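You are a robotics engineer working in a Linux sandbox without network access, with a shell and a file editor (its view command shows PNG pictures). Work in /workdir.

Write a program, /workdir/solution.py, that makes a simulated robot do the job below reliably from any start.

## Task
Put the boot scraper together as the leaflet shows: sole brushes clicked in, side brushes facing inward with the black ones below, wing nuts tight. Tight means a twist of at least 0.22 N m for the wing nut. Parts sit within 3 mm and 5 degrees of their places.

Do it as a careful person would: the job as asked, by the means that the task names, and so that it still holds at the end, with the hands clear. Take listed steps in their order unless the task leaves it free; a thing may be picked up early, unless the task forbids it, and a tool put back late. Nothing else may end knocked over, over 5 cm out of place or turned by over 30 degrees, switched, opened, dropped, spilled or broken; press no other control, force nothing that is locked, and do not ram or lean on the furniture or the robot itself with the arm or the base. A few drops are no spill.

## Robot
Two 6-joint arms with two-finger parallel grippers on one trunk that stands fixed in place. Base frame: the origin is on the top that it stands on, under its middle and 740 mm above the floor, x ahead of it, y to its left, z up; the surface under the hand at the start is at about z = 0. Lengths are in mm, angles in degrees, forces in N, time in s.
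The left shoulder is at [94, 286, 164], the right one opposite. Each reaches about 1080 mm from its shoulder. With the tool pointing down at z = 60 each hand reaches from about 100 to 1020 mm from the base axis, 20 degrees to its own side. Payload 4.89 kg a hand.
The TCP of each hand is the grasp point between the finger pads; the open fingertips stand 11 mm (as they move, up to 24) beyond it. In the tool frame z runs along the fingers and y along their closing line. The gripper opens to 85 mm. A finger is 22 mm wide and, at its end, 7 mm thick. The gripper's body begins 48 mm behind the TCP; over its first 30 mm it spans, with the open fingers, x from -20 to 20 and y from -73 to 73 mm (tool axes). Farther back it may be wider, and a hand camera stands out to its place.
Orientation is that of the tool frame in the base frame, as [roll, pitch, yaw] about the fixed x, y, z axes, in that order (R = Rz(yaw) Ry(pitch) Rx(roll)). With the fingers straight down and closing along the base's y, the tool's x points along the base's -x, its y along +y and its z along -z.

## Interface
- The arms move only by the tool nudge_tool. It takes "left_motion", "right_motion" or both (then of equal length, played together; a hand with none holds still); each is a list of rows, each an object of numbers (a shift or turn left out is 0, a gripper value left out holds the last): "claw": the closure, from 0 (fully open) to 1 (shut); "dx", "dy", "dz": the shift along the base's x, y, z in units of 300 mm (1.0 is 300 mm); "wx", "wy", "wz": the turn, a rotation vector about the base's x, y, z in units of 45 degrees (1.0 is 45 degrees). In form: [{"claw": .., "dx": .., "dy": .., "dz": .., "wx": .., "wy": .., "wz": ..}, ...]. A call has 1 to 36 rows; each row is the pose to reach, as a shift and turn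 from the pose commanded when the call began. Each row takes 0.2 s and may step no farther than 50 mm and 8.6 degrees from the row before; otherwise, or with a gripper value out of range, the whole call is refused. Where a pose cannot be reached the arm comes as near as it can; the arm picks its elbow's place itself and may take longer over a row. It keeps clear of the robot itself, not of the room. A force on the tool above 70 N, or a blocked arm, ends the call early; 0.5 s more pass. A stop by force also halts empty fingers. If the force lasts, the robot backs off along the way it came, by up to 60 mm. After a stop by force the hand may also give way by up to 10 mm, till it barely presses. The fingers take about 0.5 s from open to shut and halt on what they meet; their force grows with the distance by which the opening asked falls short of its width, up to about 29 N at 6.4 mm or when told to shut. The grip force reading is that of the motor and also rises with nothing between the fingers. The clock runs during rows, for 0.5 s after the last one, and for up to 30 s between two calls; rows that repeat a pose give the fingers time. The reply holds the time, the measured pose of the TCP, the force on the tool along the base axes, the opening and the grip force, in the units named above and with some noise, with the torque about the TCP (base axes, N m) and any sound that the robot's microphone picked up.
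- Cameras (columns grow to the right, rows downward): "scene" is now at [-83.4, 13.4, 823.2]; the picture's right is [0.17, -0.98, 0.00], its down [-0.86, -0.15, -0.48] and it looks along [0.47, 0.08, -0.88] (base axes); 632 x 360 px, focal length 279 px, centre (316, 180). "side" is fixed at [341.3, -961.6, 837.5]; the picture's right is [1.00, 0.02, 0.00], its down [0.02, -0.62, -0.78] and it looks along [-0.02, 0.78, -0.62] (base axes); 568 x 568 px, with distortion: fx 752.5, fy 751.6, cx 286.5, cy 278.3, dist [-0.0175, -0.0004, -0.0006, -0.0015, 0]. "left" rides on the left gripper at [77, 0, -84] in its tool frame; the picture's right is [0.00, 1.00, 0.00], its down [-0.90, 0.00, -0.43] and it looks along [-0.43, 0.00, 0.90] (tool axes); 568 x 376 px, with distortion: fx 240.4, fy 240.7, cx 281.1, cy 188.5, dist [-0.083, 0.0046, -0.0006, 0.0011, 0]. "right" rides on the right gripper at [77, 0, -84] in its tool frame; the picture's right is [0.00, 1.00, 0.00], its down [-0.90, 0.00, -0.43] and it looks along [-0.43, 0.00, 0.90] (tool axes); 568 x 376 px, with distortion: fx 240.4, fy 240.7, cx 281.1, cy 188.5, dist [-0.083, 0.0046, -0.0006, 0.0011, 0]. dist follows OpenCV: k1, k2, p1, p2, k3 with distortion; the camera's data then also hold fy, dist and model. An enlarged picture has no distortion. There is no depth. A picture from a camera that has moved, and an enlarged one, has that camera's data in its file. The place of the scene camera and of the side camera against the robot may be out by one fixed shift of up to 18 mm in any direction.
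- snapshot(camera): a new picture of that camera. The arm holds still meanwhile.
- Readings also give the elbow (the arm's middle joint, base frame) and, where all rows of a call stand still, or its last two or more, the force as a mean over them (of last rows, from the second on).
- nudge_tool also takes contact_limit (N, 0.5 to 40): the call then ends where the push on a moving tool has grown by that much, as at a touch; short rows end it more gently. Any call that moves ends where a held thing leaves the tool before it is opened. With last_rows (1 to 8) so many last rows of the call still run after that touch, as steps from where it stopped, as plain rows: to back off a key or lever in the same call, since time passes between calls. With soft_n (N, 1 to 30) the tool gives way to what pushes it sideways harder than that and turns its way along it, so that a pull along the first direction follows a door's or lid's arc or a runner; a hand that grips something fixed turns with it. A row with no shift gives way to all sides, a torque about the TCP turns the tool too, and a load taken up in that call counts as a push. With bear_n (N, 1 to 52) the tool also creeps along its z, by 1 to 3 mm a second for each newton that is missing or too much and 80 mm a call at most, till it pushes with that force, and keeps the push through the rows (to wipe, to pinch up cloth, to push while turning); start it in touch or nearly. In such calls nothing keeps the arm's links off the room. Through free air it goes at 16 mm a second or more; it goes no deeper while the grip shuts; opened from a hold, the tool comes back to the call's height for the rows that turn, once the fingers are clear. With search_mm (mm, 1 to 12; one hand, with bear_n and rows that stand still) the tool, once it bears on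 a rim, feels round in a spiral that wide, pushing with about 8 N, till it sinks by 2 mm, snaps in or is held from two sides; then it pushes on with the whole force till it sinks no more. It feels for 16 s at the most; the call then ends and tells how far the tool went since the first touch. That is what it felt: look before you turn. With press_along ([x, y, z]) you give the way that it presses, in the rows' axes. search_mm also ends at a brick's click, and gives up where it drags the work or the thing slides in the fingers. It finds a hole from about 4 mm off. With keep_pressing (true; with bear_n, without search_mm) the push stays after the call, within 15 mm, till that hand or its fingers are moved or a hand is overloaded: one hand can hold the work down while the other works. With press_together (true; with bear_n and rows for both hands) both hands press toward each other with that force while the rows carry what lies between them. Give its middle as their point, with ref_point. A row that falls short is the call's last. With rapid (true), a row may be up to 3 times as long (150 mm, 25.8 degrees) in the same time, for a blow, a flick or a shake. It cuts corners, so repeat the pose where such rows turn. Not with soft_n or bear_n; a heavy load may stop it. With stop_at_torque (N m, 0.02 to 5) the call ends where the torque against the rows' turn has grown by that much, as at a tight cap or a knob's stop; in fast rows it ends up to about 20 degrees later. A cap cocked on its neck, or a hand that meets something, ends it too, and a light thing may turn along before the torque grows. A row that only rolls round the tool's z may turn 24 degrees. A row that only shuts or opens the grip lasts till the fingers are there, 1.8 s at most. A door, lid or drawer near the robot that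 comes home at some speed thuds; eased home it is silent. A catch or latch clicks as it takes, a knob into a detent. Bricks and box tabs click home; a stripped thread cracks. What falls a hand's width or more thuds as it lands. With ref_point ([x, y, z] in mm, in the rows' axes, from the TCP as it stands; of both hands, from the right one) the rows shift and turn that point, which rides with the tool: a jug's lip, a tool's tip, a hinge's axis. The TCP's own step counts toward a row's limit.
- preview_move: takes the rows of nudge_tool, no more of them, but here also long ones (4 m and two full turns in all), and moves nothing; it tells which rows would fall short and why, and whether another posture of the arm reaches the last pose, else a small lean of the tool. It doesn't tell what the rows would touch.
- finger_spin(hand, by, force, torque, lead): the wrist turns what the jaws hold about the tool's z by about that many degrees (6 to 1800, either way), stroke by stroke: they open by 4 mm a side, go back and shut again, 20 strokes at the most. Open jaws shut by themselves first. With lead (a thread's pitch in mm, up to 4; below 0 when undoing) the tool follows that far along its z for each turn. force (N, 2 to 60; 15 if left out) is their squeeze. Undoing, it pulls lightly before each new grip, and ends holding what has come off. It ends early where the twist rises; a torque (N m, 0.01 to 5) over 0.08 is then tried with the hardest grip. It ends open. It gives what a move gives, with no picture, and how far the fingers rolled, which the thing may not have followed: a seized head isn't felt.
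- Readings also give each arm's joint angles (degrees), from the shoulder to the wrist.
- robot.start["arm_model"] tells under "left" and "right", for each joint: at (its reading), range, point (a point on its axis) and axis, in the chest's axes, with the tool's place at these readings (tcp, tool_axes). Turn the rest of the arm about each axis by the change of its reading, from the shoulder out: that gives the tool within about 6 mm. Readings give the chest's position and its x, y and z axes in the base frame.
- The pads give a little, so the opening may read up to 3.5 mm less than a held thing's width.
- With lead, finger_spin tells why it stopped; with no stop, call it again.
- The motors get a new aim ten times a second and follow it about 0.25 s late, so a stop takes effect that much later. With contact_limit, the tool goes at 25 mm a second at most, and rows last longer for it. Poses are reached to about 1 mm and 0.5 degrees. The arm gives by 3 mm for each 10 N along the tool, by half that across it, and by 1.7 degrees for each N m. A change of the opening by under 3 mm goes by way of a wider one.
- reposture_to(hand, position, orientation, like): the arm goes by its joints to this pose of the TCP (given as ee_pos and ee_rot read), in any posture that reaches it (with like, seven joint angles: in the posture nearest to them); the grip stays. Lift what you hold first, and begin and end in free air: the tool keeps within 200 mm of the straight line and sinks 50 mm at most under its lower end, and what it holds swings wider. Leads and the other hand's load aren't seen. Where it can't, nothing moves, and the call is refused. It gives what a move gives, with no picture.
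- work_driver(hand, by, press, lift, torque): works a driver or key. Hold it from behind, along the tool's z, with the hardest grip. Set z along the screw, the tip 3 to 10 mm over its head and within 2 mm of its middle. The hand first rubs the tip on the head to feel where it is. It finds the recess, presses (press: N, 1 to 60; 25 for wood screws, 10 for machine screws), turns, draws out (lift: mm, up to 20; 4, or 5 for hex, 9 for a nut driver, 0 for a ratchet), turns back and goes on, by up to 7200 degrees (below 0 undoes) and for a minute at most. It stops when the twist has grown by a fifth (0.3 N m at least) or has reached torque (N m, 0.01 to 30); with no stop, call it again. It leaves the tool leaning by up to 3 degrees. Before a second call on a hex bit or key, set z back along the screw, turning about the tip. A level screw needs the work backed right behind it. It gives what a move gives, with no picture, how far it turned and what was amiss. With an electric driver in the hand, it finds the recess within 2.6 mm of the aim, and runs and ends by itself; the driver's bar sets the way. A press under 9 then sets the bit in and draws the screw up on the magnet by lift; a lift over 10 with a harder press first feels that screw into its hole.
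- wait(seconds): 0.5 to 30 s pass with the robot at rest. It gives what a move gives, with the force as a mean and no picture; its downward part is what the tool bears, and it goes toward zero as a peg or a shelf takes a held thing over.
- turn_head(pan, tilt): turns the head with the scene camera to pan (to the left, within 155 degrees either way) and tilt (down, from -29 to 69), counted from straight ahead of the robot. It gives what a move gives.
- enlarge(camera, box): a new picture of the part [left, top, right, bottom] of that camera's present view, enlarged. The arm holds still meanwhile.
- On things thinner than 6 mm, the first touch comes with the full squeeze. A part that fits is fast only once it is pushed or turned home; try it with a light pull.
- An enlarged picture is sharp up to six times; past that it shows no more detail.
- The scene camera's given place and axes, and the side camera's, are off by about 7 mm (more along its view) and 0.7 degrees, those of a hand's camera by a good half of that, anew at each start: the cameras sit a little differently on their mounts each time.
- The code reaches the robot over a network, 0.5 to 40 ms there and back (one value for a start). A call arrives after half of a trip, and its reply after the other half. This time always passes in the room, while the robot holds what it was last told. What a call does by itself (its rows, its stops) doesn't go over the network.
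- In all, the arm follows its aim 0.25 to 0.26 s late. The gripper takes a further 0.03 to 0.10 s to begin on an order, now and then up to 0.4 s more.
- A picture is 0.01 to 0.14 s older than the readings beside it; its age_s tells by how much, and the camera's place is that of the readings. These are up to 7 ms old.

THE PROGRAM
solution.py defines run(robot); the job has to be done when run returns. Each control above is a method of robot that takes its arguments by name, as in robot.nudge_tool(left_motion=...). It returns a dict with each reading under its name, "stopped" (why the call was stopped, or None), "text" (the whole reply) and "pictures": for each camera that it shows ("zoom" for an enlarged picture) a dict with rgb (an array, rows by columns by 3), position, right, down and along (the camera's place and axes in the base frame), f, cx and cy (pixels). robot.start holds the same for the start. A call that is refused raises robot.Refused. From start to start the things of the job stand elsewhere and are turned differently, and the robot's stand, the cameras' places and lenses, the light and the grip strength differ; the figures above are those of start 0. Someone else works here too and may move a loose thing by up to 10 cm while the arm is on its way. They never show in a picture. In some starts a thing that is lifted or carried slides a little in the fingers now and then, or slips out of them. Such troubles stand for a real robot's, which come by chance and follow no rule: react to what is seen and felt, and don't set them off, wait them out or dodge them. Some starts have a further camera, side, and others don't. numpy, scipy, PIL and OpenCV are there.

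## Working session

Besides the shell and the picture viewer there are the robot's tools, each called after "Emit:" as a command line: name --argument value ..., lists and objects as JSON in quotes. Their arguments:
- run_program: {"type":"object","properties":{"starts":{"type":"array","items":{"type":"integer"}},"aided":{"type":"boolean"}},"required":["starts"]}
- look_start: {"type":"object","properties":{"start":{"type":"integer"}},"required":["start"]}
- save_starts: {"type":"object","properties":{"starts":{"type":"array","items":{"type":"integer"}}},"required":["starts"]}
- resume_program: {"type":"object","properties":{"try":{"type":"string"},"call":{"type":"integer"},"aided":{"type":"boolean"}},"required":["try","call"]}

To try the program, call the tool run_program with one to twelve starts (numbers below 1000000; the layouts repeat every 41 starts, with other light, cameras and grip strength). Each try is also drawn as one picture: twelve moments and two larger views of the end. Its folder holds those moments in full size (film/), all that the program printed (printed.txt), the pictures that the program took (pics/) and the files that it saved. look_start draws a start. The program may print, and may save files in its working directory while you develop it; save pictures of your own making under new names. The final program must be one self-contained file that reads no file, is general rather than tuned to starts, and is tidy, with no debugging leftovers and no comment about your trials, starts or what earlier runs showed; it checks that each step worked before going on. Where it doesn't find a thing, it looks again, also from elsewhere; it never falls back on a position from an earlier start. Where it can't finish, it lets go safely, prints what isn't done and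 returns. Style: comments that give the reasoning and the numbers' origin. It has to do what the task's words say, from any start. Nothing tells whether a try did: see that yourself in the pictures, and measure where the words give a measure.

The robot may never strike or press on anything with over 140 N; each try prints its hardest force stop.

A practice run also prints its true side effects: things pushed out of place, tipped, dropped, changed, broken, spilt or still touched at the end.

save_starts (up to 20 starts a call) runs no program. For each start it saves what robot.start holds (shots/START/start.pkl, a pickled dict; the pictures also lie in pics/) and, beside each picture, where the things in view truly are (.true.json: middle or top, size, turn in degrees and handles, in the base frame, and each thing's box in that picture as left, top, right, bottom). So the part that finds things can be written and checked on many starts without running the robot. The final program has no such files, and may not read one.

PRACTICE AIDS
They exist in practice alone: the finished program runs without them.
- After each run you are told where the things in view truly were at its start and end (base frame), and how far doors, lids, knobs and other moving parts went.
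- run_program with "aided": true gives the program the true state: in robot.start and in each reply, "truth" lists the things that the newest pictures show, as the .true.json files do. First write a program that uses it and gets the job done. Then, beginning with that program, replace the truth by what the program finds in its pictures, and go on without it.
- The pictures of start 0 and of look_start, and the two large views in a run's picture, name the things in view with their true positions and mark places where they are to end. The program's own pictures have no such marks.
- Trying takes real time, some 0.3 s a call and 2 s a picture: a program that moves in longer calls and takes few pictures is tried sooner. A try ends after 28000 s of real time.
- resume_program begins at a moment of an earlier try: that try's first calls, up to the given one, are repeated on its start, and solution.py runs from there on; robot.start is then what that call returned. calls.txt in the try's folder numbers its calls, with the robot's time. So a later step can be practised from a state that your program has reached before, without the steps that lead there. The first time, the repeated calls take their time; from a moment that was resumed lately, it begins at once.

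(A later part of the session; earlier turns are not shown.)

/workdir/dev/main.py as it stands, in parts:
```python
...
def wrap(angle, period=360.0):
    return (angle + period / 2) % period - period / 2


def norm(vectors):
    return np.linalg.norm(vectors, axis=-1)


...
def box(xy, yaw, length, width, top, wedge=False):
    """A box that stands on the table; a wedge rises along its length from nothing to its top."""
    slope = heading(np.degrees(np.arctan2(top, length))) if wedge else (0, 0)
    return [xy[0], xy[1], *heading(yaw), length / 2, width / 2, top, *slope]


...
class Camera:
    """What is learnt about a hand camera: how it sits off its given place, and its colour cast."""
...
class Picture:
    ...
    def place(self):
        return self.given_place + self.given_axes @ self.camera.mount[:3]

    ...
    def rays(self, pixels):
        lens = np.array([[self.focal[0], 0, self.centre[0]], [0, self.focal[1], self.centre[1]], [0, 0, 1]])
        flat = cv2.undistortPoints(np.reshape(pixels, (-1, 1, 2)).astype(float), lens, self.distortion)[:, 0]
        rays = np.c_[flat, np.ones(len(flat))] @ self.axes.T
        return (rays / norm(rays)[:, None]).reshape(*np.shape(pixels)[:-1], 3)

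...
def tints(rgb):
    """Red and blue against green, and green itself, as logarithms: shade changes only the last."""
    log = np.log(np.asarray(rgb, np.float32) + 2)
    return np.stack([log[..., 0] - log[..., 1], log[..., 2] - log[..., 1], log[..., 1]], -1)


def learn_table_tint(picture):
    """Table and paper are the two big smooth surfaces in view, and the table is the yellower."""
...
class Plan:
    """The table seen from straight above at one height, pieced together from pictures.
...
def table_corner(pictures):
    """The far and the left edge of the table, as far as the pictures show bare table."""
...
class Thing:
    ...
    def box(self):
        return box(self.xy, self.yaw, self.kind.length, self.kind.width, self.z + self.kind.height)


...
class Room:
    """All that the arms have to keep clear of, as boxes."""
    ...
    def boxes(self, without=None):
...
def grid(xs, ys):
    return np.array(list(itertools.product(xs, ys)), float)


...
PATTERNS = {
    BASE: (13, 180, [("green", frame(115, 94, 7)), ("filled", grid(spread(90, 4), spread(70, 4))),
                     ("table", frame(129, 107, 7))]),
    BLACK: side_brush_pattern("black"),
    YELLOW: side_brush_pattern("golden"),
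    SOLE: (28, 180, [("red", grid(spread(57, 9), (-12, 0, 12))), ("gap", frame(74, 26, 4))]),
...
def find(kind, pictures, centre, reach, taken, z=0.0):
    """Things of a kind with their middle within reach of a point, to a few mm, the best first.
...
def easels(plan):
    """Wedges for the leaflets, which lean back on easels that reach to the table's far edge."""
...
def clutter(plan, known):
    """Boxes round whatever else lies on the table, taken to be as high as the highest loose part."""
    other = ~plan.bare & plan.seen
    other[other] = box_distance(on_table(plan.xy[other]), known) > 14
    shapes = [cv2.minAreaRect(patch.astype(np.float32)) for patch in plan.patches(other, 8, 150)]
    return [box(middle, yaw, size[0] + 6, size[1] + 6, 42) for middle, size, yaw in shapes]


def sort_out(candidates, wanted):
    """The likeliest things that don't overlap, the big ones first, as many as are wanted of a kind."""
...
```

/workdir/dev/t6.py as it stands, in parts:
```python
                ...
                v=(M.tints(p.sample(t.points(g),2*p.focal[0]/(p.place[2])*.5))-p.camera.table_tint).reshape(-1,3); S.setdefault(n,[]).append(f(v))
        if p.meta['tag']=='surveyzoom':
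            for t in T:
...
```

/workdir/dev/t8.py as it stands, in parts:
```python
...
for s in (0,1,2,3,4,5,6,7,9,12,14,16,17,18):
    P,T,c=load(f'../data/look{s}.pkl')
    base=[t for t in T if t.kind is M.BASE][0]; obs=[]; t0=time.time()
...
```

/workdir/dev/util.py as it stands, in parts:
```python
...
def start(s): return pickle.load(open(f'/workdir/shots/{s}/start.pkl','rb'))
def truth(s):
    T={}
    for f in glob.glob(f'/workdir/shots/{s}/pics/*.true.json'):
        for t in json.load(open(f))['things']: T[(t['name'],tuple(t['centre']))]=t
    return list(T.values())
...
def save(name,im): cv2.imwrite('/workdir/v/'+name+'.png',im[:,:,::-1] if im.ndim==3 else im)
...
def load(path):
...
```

View /workdir/v/a.png

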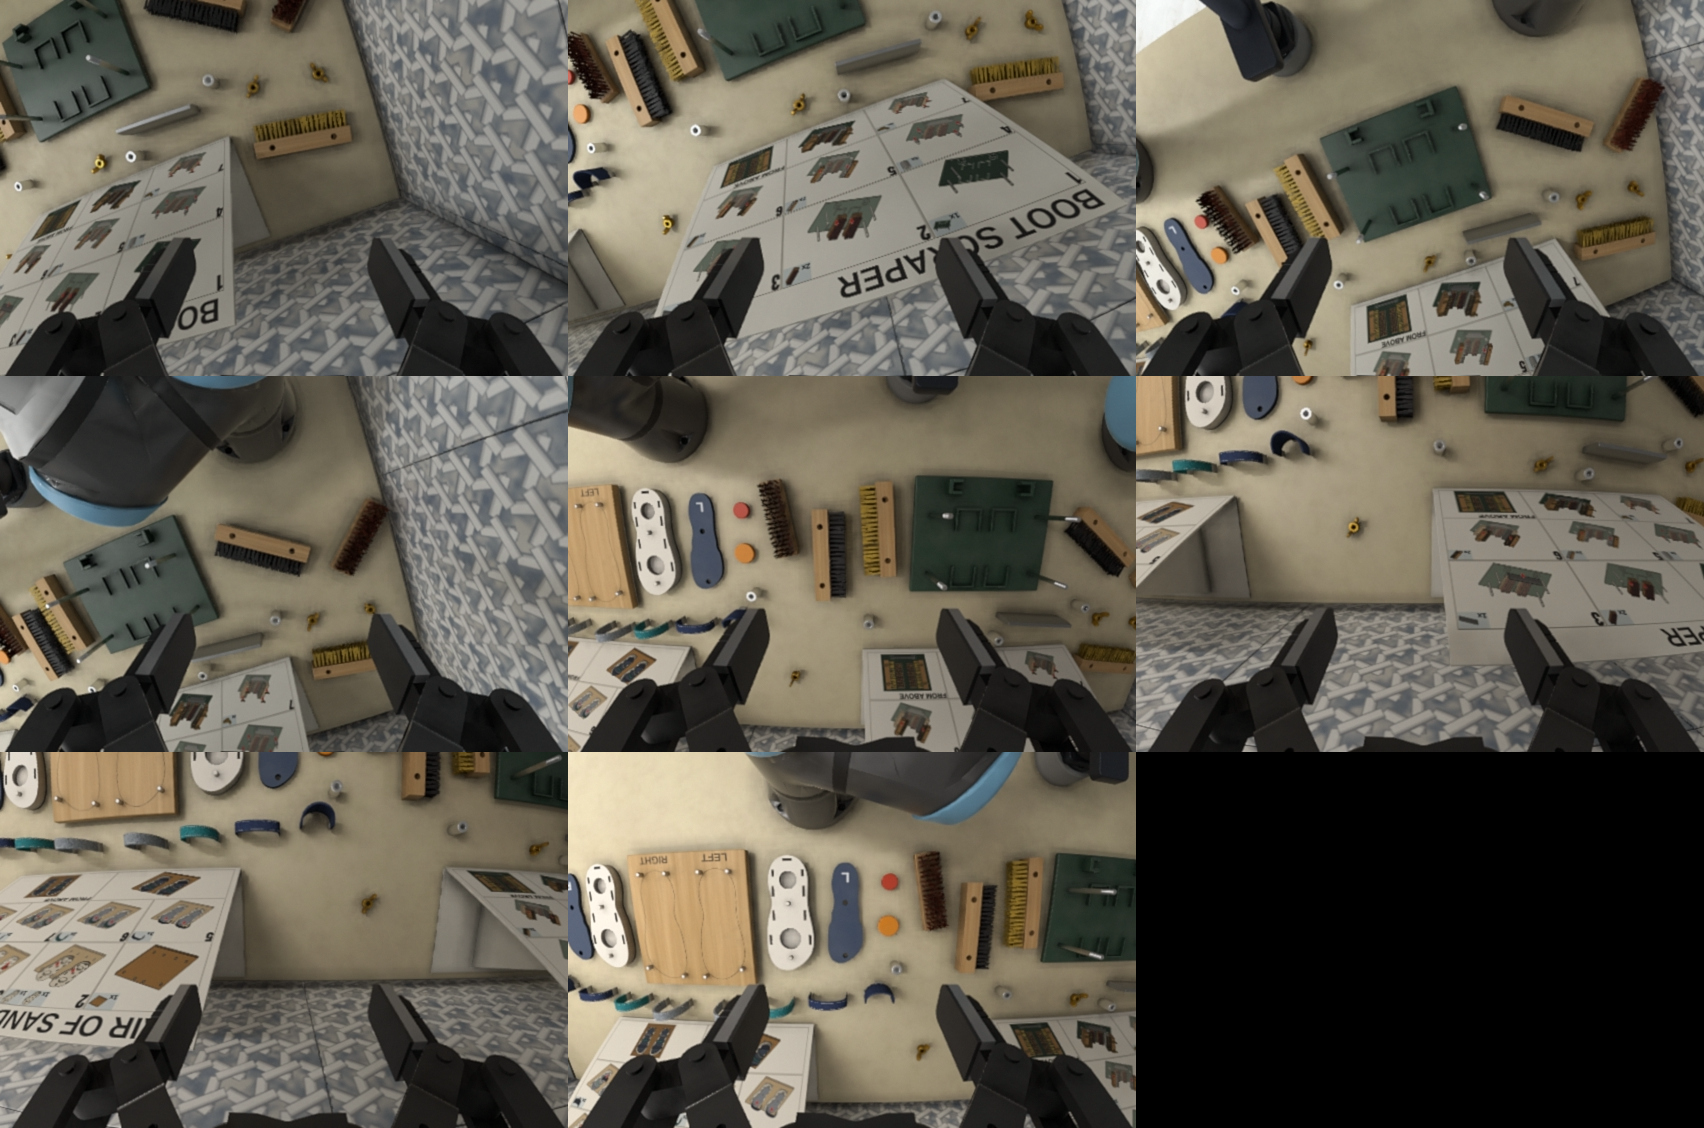

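View /workdir/v/b.png

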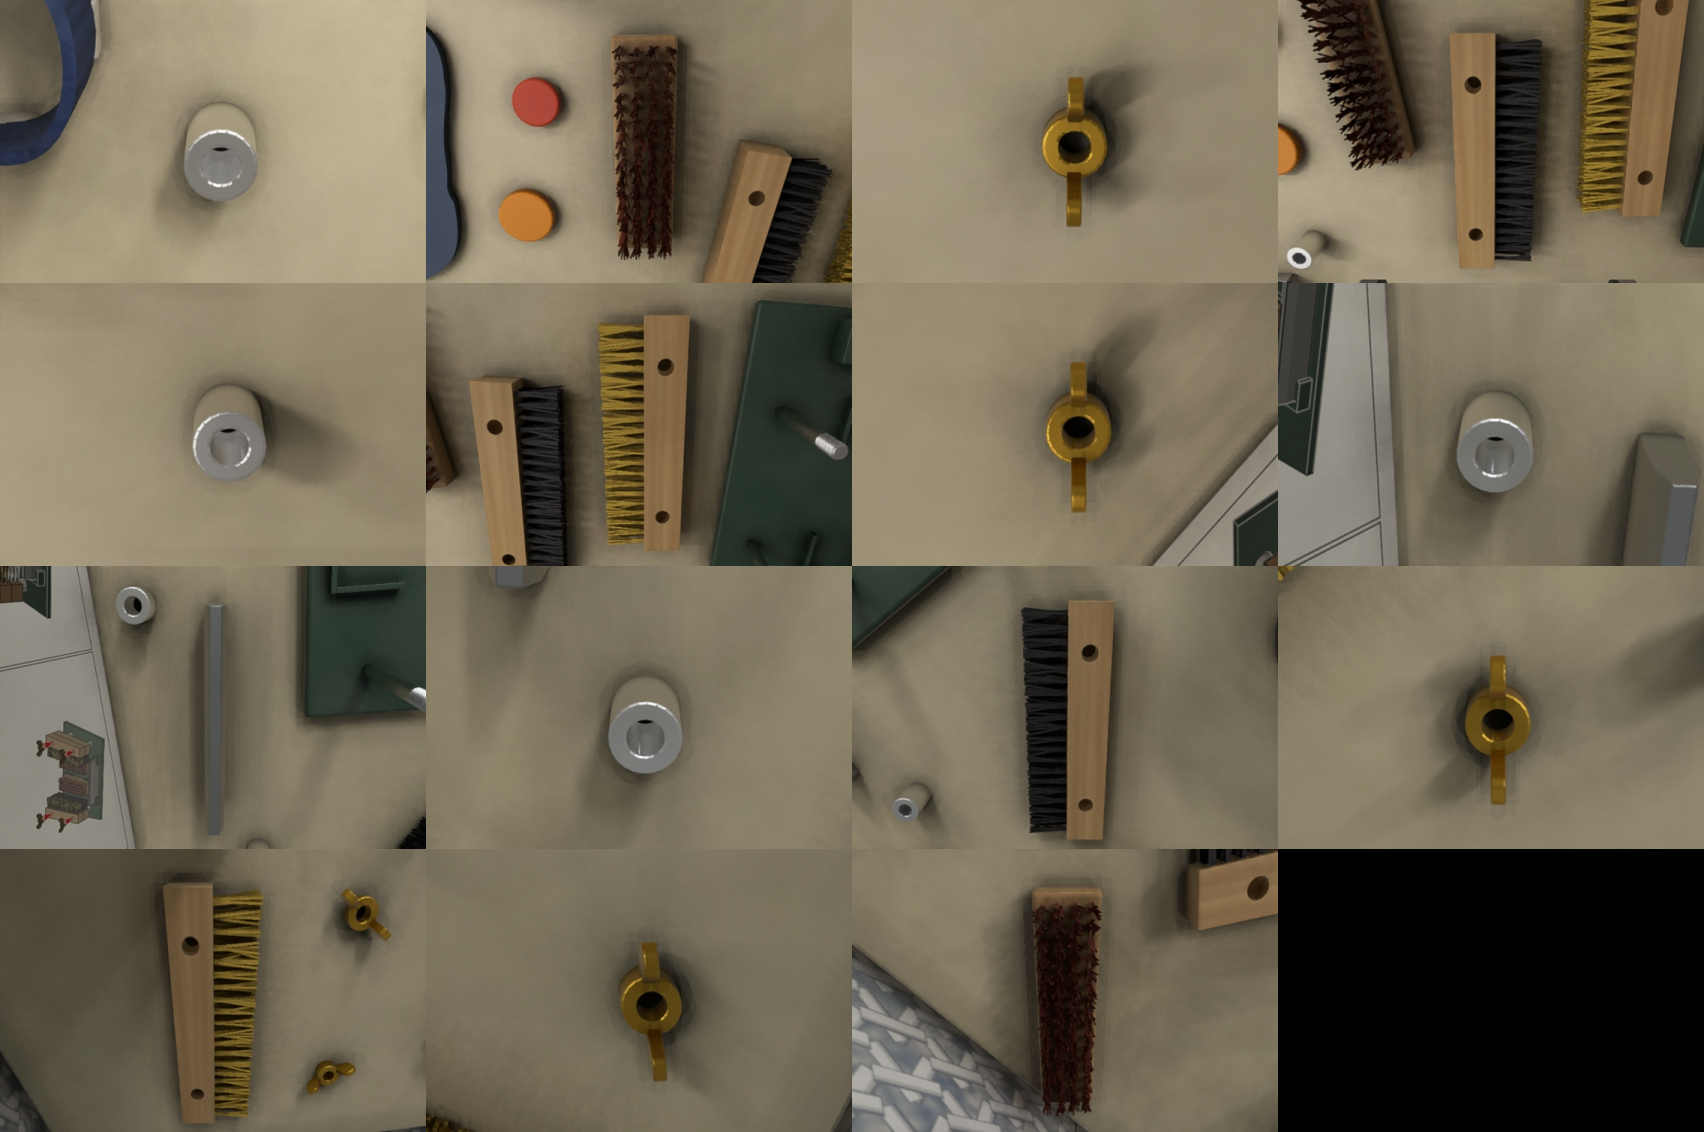

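```bash
cd /workdir/dev; cat > t7.py <<'E'
from util import *
import main as M, time,sys
np.set_printoptions(precision=2,suppress=True,linewidth=170)
ok={}; bad={}; tm={}; miss=[]; ims=[]
def draw(im,plan,b,col):
    x,y,c,s,l,w=b[:6]; P=np.array([x,y])+np.array([[l,w],[l,-w],[-l,-w],[-l,w]])@np.array([[c,s],[-s,c]])
    cv2.polylines(im,[np.round((P-plan.low)/plan.cell).astype(np.int32)],True,col,1)
for s in (0,1,2,3,4,5,6,7,9,12,14,16,17,18):
    P,T,c=load(f'../data/look{s}.pkl')
    S=[p for p in P if p.meta['tag'] in('survey','surveyzoom')]
    t0=time.time()
    room=M.Room(); room.corner=M.table_corner(S); far,left=room.corner
    plan=M.Plan(S,(90,left-1250),room.corner-8,0,3.0)
    room.fixtures=M.easels(plan); t1=time.time()
    cand=[]
    for a,b in zip(S[::2],S[1::2]):
        d=b.rays(np.array([[284.,188]]))[0]; cen=(b.place-d*(b.place[2]-20)/d[2])[:2]
        for kind in M.PATTERNS:
            t=time.time(); cand+=M.find(kind,[a,b],cen,235,room.boxes()); tm[kind.name]=tm.get(kind.name,0)+time.time()-t
    F=M.sort_out(cand,{**M.KIT,M.BASE:1})
    room.base=[f for f in F if f.kind is M.BASE][0]; room.loose=[f for f in F if f.kind is not M.BASE]
    cl=M.clutter(plan,room.boxes())
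    print(s,np.round(room.corner),len(F),len(T),len(room.fixtures),len(cl),'%.1f %.1f'%(t1-t0,time.time()-t1))
    for f in cand:
        m=[t for t in T if t.kind is f.kind and np.linalg.norm(t.xy-f.xy)<20]; kept=any(f is g for g in F)
        if m and kept:
            t=m[0]; per=M.PATTERNS[f.kind][1]
            ok.setdefault(f.kind.name,[]).append((f.score,np.linalg.norm(t.xy-f.xy),abs(M.wrap(t.yaw-f.yaw,per)) if per else 0)); t.score=max(t.score,f.score)
        elif not m: bad.setdefault(f.kind.name,[]).append((round(f.score,2),s,np.round(f.xy).tolist(),'KEPT' if kept else ''))
    miss+=[(s,t.kind.name,t.xy.tolist(),round(t.score,2)) for t in T if t.score<.5]
    im=np.clip(np.exp(np.stack([plan.tint[...,0]+plan.tint[...,2],plan.tint[...,2],plan.tint[...,1]+plan.tint[...,2]],-1))*140,0,255).astype(np.uint8); im[~plan.seen]=0
    im[~plan.bare,0]=np.minimum(im[~plan.bare,0].astype(int)+50,255)
    for b in room.fixtures: draw(im,plan,b,(0,255,255))
    for b in cl: draw(im,plan,b,(255,0,255))
    for f in F: draw(im,plan,f.box(),(0,255,0))
    ims.append(cv2.copyMakeBorder(im,0,420-im.shape[0],0,230-im.shape[1],0))
for k,v in ok.items():
    v=np.array(v); print('%18s'%k,len(v),*[np.percentile(v[:,i],[0,10,50,90,100]) for i in range(3)],'t %.2f'%(tm[k]/14)); print('      bad',len(bad.get(k,[])),sorted(bad.get(k,[]))[::-1][:7])
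print(miss); save('a',grid(ims,7))
E
time python3 t7.py
```

```text
0 [696. 588.] 16 16 0 24 2.1 16.0
1 [736. 744.] 16 16 2 15 1.6 15.4
2 [740. 544.] 16 16 0 24 1.8 15.9
3 [744. 844.] 16 16 2 13 1.6 13.2
4 [744. 740.] 16 16 0 19 1.8 15.6
5 [736. 736.] 16 16 2 14 1.7 14.8
6 [736. 532.] 16 16 0 12 1.6 15.6
7 [732. 536.] 16 16 0 22 1.7 15.5
9 [684. 588.] 16 16 0 22 1.5 14.6
12 [736. 732.] 16 16 0 17 1.3 12.2
14 [732. 544.] 16 16 0 23 1.4 15.0
16 [736. 628.] 16 16 0 16 1.4 14.2
17 [740. 536.] 16 16 0 19 1.4 14.2
18 [744. 856.] 16 16 2 12 1.4 12.5
 yellow side brush 28 [0.58 0.7  0.84 0.9  0.94] [ 1.08  1.55  3.64  6.52 11.94] [0.   0.08 0.25 0.65 0.81] t 0.57
      bad 7 [(0.45, 17, [383.0, -109.0], ''), (0.41, 12, [309.0, 498.0], ''), (0.39, 14, [245.0, 355.0], ''), (0.37, 5, [367.0, 115.0], ''), (0.33, 7, [300.0, 302.0], ''), (0.32, 4, [291.0, 80.0], ''), (0.31, 1, [286.0, 544.0], '')]
       scraper bar 14 [0.9  0.95 1.   1.   1.  ] [0.69 2.3  4.19 8.71 9.38] [0.12 0.2  0.4  1.23 1.45] t 8.61
      bad 376 [(0.71, 2, [357.0, -24.0], ''), (0.66, 1, [463.0, 338.0], ''), (0.64, 17, [496.0, -585.0], ''), (0.64, 12, [496.0, -382.0], ''), (0.64, 3, [494.0, -307.0], ''), (0.64, 0, [171.0, 58.0], ''), (0.63, 18, [317.0, -140.0], '')]
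          wing nut 56 [0.72 0.96 1.   1.   1.  ] [ 0.95  2.27  3.47  7.7  12.34] [0.03 0.1  0.59 2.75 5.18] t 1.45
      bad 140 [(0.62, 9, [216.0, 472.0], ''), (0.62, 6, [176.0, 336.0], ''), (0.62, 4, [398.0, 560.0], ''), (0.59, 17, [355.0, 375.0], ''), (0.59, 14, [328.0, 333.0], ''), (0.59, 14, [202.0, 342.0], ''), (0.59, 6, [297.0, 342.0], '')]
            sleeve 56 [0.94 0.98 1.   1.   1.  ] [ 0.57  1.84  3.84  6.66 13.13] [0. 0. 0. 0. 0.] t 1.40
      bad 681 [(0.87, 4, [416.0, 391.0], ''), (0.79, 18, [389.0, 499.0], ''), (0.76, 4, [500.0, -408.0], ''), (0.76, 0, [233.0, 3.0], ''), (0.75, 17, [496.0, -605.0], ''), (0.75, 17, [494.0, -654.0], ''), (0.75, 16, [493.0, -504.0], '')]
              base 14 [0.78 0.79 0.87 0.96 0.97] [ 0.4   0.93  3.66  7.2  10.13] [0.02 0.09 0.47 0.92 1.18] t 0.99
      bad 4 [(0.44, 17, [263.0, 75.0], ''), (0.43, 4, [287.0, 274.0], ''), (0.4, 2, [262.0, 79.0], ''), (0.32, 12, [270.0, 256.0], '')]
  black side brush 28 [0.58 0.69 0.81 0.85 0.9 ] [0.52 2.55 4.51 7.47 8.85] [0.   0.12 0.44 0.83 1.14] t 0.74
      bad 8 [(0.46, 18, [343.0, 119.0], ''), (0.37, 3, [335.0, 104.0], ''), (0.35, 2, [385.0, -169.0], ''), (0.34, 18, [298.0, 115.0], ''), (0.33, 6, [316.0, 262.0], ''), (0.31, 14, [291.0, -190.0], ''), (0.31, 1, [355.0, 461.0], '')]
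        sole brush 28 [0.8  0.87 0.94 0.99 1.  ] [ 1.65  2.45  5.23  9.73 11.67] [0.   0.09 0.92 2.57 3.22] t 0.69
      bad 22 [(0.59, 7, [307.0, 385.0], ''), (0.49, 18, [304.0, 20.0], ''), (0.41, 12, [392.0, 570.0], ''), (0.39, 18, [211.0, 650.0], ''), (0.39, 12, [335.0, -88.0], ''), (0.38, 12, [377.0, 572.0], ''), (0.38, 12, [350.0, -77.0], '')]
[]
real	3m52.090s
user	3m43.243s
sys	0m8.660s
```

View /workdir/v/a.png

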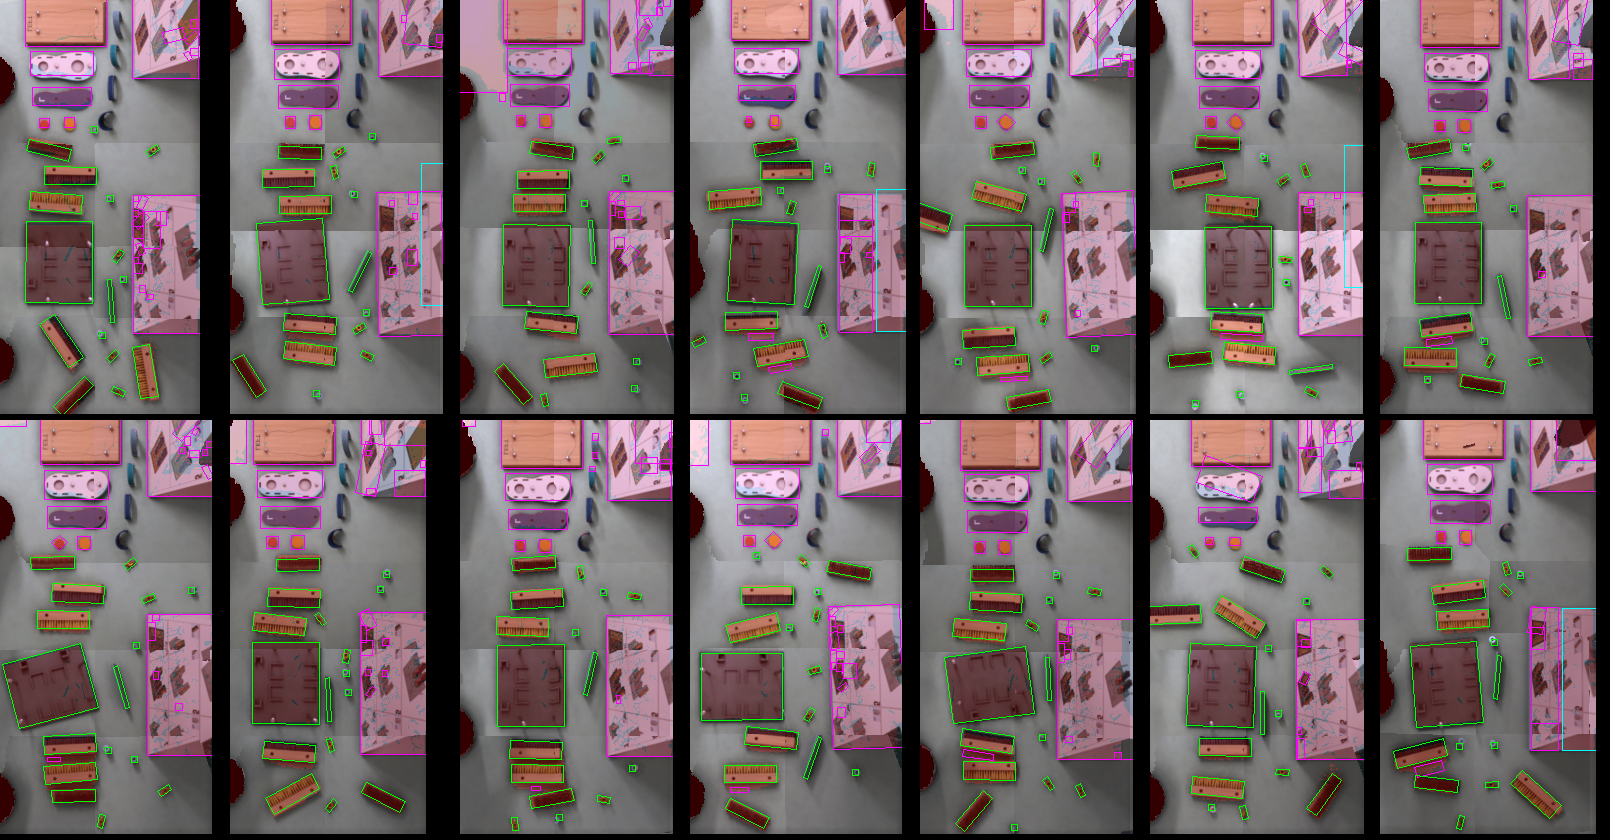

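```bash
cd /workdir/dev; cat > t9.py <<'E'
from util import *
import main as M
ims=[]
for s,i in ((2,7),(2,4),(5,3),(17,7),(18,6),(14,7)):
    P,T,c=load(f'../data/look{s}.pkl')
    p=[p for p in P if p.meta['tag']=='survey'][i]
    t=M.tints(cv2.GaussianBlur(p.rgb.astype(np.float32),(0,0),1.5))-p.camera.table_tint
    ims+=[p.rgb,np.clip(np.dstack([t[...,0]*600+128,128+0*t[...,0],t[...,1]*600+128]),0,255).astype(np.uint8)]
    print(s,p.rgb.max((0,1)),np.percentile(p.rgb,99,axis=(0,1)),np.exp(p.camera.table_tint))
save('a',grid(ims,4,(426,282)))
E
python3 t9.py
```

```text
2 [255 255 255] [255. 255. 255.] [  1.0688652   0.8475514 226.57439  ]
2 [255 255 255] [255. 255. 252.] [  1.0688652   0.8475514 226.57439  ]
5 [203 193 190] [161. 150. 145.] [ 1.0989845  0.8257915 84.19981  ]
17 [255 255 255] [255. 254. 250.] [  1.0358126    0.88143533 168.2732    ]
18 [255 241 223] [239. 209. 190.] [  1.1635667    0.78924584 144.22533   ]
14 [235 227 212] [231. 218. 192.] [  1.1041821    0.78390324 149.79602   ]
```

View /workdir/v/a.png

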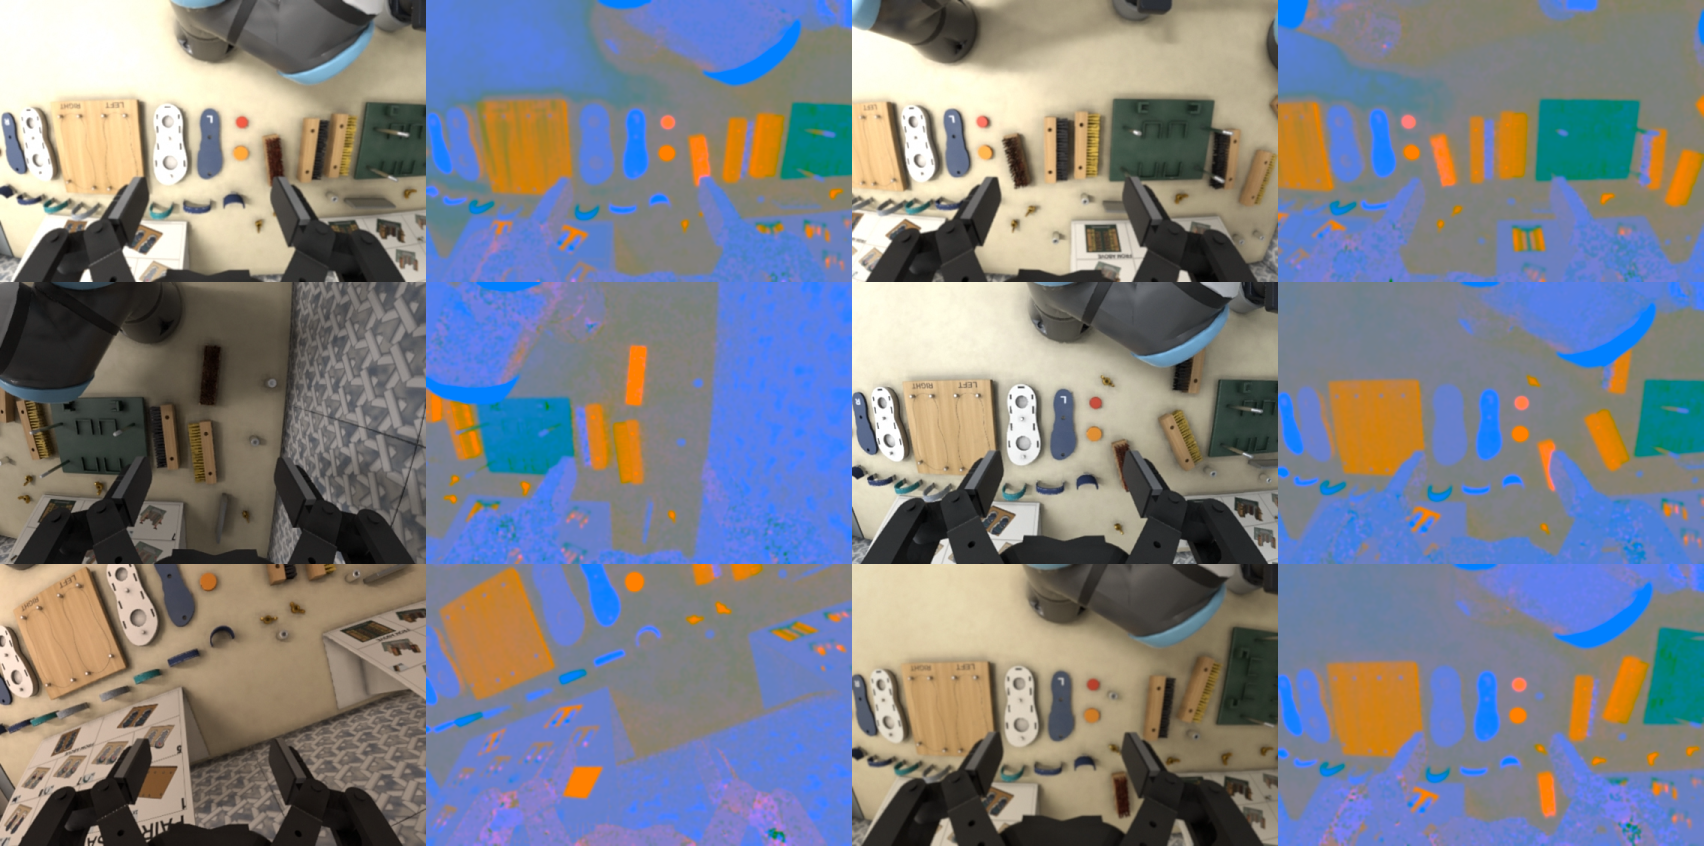

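Emit:
save_starts --starts '[41,42,43,44,45,46,47,48,49,50,51,52,53,54,55,56,57,58,59,60]'

```text
shots/41: start.pkl, pics/000_scene.true.json, pics/000_right.true.json, pics/000_left.true.json, pics/000_side.true.json
shots/42: start.pkl, pics/000_scene.true.json, pics/000_right.true.json, pics/000_left.true.json, pics/000_side.true.json
shots/43: start.pkl, pics/000_scene.true.json, pics/000_right.true.json, pics/000_left.true.json, pics/000_side.true.json
shots/44: start.pkl, pics/000_scene.true.json, pics/000_right.true.json, pics/000_left.true.json, pics/000_side.true.json
shots/45: start.pkl, pics/000_scene.true.json, pics/000_right.true.json, pics/000_left.true.json, pics/000_side.true.json
shots/46: start.pkl, pics/000_scene.true.json, pics/000_right.true.json, pics/000_left.true.json, pics/000_side.true.json
shots/47: start.pkl, pics/000_scene.true.json, pics/000_right.true.json, pics/000_left.true.json, pics/000_side.true.json
shots/48: start.pkl, pics/000_scene.true.json, pics/000_right.true.json, pics/000_left.true.json, pics/000_side.true.json
shots/49: start.pkl, pics/000_scene.true.json, pics/000_right.true.json, pics/000_left.true.json, pics/000_side.true.json
shots/50: start.pkl, pics/000_scene.true.json, pics/000_right.true.json, pics/000_left.true.json, pics/000_side.true.json
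shots/51: start.pkl, pics/000_scene.true.json, pics/000_right.true.json, pics/000_left.true.json, pics/000_side.true.json
shots/52: start.pkl, pics/000_scene.true.json, pics/000_right.true.json, pics/000_left.true.json, pics/000_side.true.json
shots/53: start.pkl, pics/000_scene.true.json, pics/000_right.true.json, pics/000_left.true.json, pics/000_side.true.json
shots/54: start.pkl, pics/000_scene.true.json, pics/000_right.true.json, pics/000_left.true.json, pics/000_side.true.json
shots/55: start.pkl, pics/000_scene.true.json, pics/000_right.true.json, pics/000_left.true.json, pics/000_side.true.json
shots/56: start.pkl, pics/000_scene.true.json, pics/000_right.true.json, pics/000_left.true.json, pics/000_side.true.json
shots/57: start.pkl, pics/000_scene.true.json, pics/000_right.true.json, pics/000_left.true.json, pics/000_side.true.json
shots/58: start.pkl, pics/000_scene.true.json, pics/000_right.true.json, pics/000_left.true.json, pics/000_side.true.json
shots/59: start.pkl, pics/000_scene.true.json, pics/000_right.true.json, pics/000_left.true.json, pics/000_side.true.json
shots/60: start.pkl, pics/000_scene.true.json, pics/000_right.true.json, pics/000_left.true.json, pics/000_side.true.json
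```

Emit:
save_starts --starts '[82,83,84,85,86,87,88,89,90,91,92,93,94,95,96,97,98,99,100,101]'

```text
shots/82: start.pkl, pics/000_scene.true.json, pics/000_right.true.json, pics/000_left.true.json, pics/000_side.true.json
shots/83: start.pkl, pics/000_scene.true.json, pics/000_right.true.json, pics/000_left.true.json, pics/000_side.true.json
shots/84: start.pkl, pics/000_scene.true.json, pics/000_right.true.json, pics/000_left.true.json, pics/000_side.true.json
shots/85: start.pkl, pics/000_scene.true.json, pics/000_right.true.json, pics/000_left.true.json, pics/000_side.true.json
shots/86: start.pkl, pics/000_scene.true.json, pics/000_right.true.json, pics/000_left.true.json, pics/000_side.true.json
shots/87: start.pkl, pics/000_scene.true.json, pics/000_right.true.json, pics/000_left.true.json, pics/000_side.true.json
shots/88: start.pkl, pics/000_scene.true.json, pics/000_right.true.json, pics/000_left.true.json, pics/000_side.true.json
shots/89: start.pkl, pics/000_scene.true.json, pics/000_right.true.json, pics/000_left.true.json, pics/000_side.true.json
shots/90: start.pkl, pics/000_scene.true.json, pics/000_right.true.json, pics/000_left.true.json, pics/000_side.true.json
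shots/91: start.pkl, pics/000_scene.true.json, pics/000_right.true.json, pics/000_left.true.json, pics/000_side.true.json
shots/92: start.pkl, pics/000_scene.true.json, pics/000_right.true.json, pics/000_left.true.json, pics/000_side.true.json
shots/93: start.pkl, pics/000_scene.true.json, pics/000_right.true.json, pics/000_left.true.json, pics/000_side.true.json
shots/94: start.pkl, pics/000_scene.true.json, pics/000_right.true.json, pics/000_left.true.json, pics/000_side.true.json
shots/95: start.pkl, pics/000_scene.true.json, pics/000_right.true.json, pics/000_left.true.json, pics/000_side.true.json
shots/96: start.pkl, pics/000_scene.true.json, pics/000_right.true.json, pics/000_left.true.json, pics/000_side.true.json
shots/97: start.pkl, pics/000_scene.true.json, pics/000_right.true.json, pics/000_left.true.json, pics/000_side.true.json
shots/98: start.pkl, pics/000_scene.true.json, pics/000_right.true.json, pics/000_left.true.json, pics/000_side.true.json
shots/99: start.pkl, pics/000_scene.true.json, pics/000_right.true.json, pics/000_left.true.json, pics/000_side.true.json
shots/100: start.pkl, pics/000_scene.true.json, pics/000_right.true.json, pics/000_left.true.json, pics/000_side.true.json
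shots/101: start.pkl, pics/000_scene.true.json, pics/000_right.true.json, pics/000_left.true.json, pics/000_side.true.json
```

```bash
cd /workdir/dev; cat > t9.py <<'E'
from util import *
import main as M
R=[]
for s in list(range(20))+list(range(41,61))+list(range(82,102)):
    st=start(s); b=[t for t in truth(s) if t['name']=='scraper base']
    for side in ('left','right'):
        p=M.Picture(st['pictures'][side],M.Camera()); M.learn_table_tint(p)
        R.append((np.exp(p.camera.table_tint[2]),s,side,(p.rgb[...,0]>=252).mean(),p.rgb,np.exp(p.camera.table_tint[:2])))
    if s%41<3: print(s,b[0]['centre'],b[0]['yaw'],st['left_ee_pos'],st['right_ee_pos'])
R.sort(key=lambda r:r[0])
print([(int(r[0]),r[1],r[2][0],round(r[3],2)) for r in R[:8]+R[-14:]])
print(np.percentile([r[5] for r in R],[0,5,50,95,100],axis=0))
save('a',grid([r[4] for r in R[:4]+R[-8:]],4,(426,282)))
E
python3 t9.py
```

```text
0 [263.0, 124.0, 50.0] -90.0 [418.4, 373.5, 297.6] [557.8, -60.9, 333.7]
1 [279.0, 276.0, 50.0] -95.0 [496.3, 558.8, 331.6] [466.5, 88.4, 344.2]
2 [316.0, 83.0, 50.0] -89.0 [430.8, 359.2, 349.7] [557.9, -61.0, 328.6]
41 [263.0, 124.0, 50.0] -90.0 [525.1, 375.4, 291.4] [388.0, -15.7, 364.8]
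42 [279.0, 276.0, 50.0] -95.0 [375.3, 489.0, 307.5] [466.6, 86.5, 347.6]
43 [316.0, 83.0, 50.0] -89.0 [427.3, 363.7, 375.0] [553.9, -89.6, 310.6]
82 [263.0, 124.0, 50.0] -90.0 [435.7, 353.2, 357.9] [546.4, -127.2, 325.7]
83 [279.0, 276.0, 50.0] -95.0 [446.0, 559.4, 311.9] [467.1, 84.7, 336.5]
84 [316.0, 83.0, 50.0] -89.0 [422.8, 368.6, 301.7] [547.7, -121.3, 285.5]
[(84, 5, 'l', np.float64(0.0)), (97, 53, 'l', np.float64(0.0)), (104, 54, 'l', np.float64(0.0)), (109, 56, 'l', np.float64(0.0)), (109, 97, 'l', np.float64(0.0)), (109, 45, 'l', np.float64(0.0)), (110, 3, 'l', np.float64(0.0)), (111, 47, 'l', np.float64(0.0)), (175, 98, 'r', np.float64(0.0)), (175, 13, 'l', np.float64(0.01)), (176, 46, 'l', np.float64(0.0)), (176, 91, 'r', np.float64(0.0)), (177, 43, 'r', np.float64(0.0)), (177, 4, 'r', np.float64(0.04)), (178, 93, 'r', np.float64(0.0)), (180, 87, 'r', np.float64(0.0)), (183, 84, 'r', np.float64(0.0)), (195, 19, 'r', np.float64(0.01)), (197, 92, 'r', np.float64(0.02)), (199, 9, 'r', np.float64(0.01)), (203, 92, 'l', np.float64(0.0)), (226, 2, 'r', np.float64(0.09))]
[[0.97554749 0.75013942]
 [1.01769083 0.77617649]
 [1.08245522 0.82159513]
 [1.14873618 0.87493941]
 [1.19858575 0.89403528]]
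```

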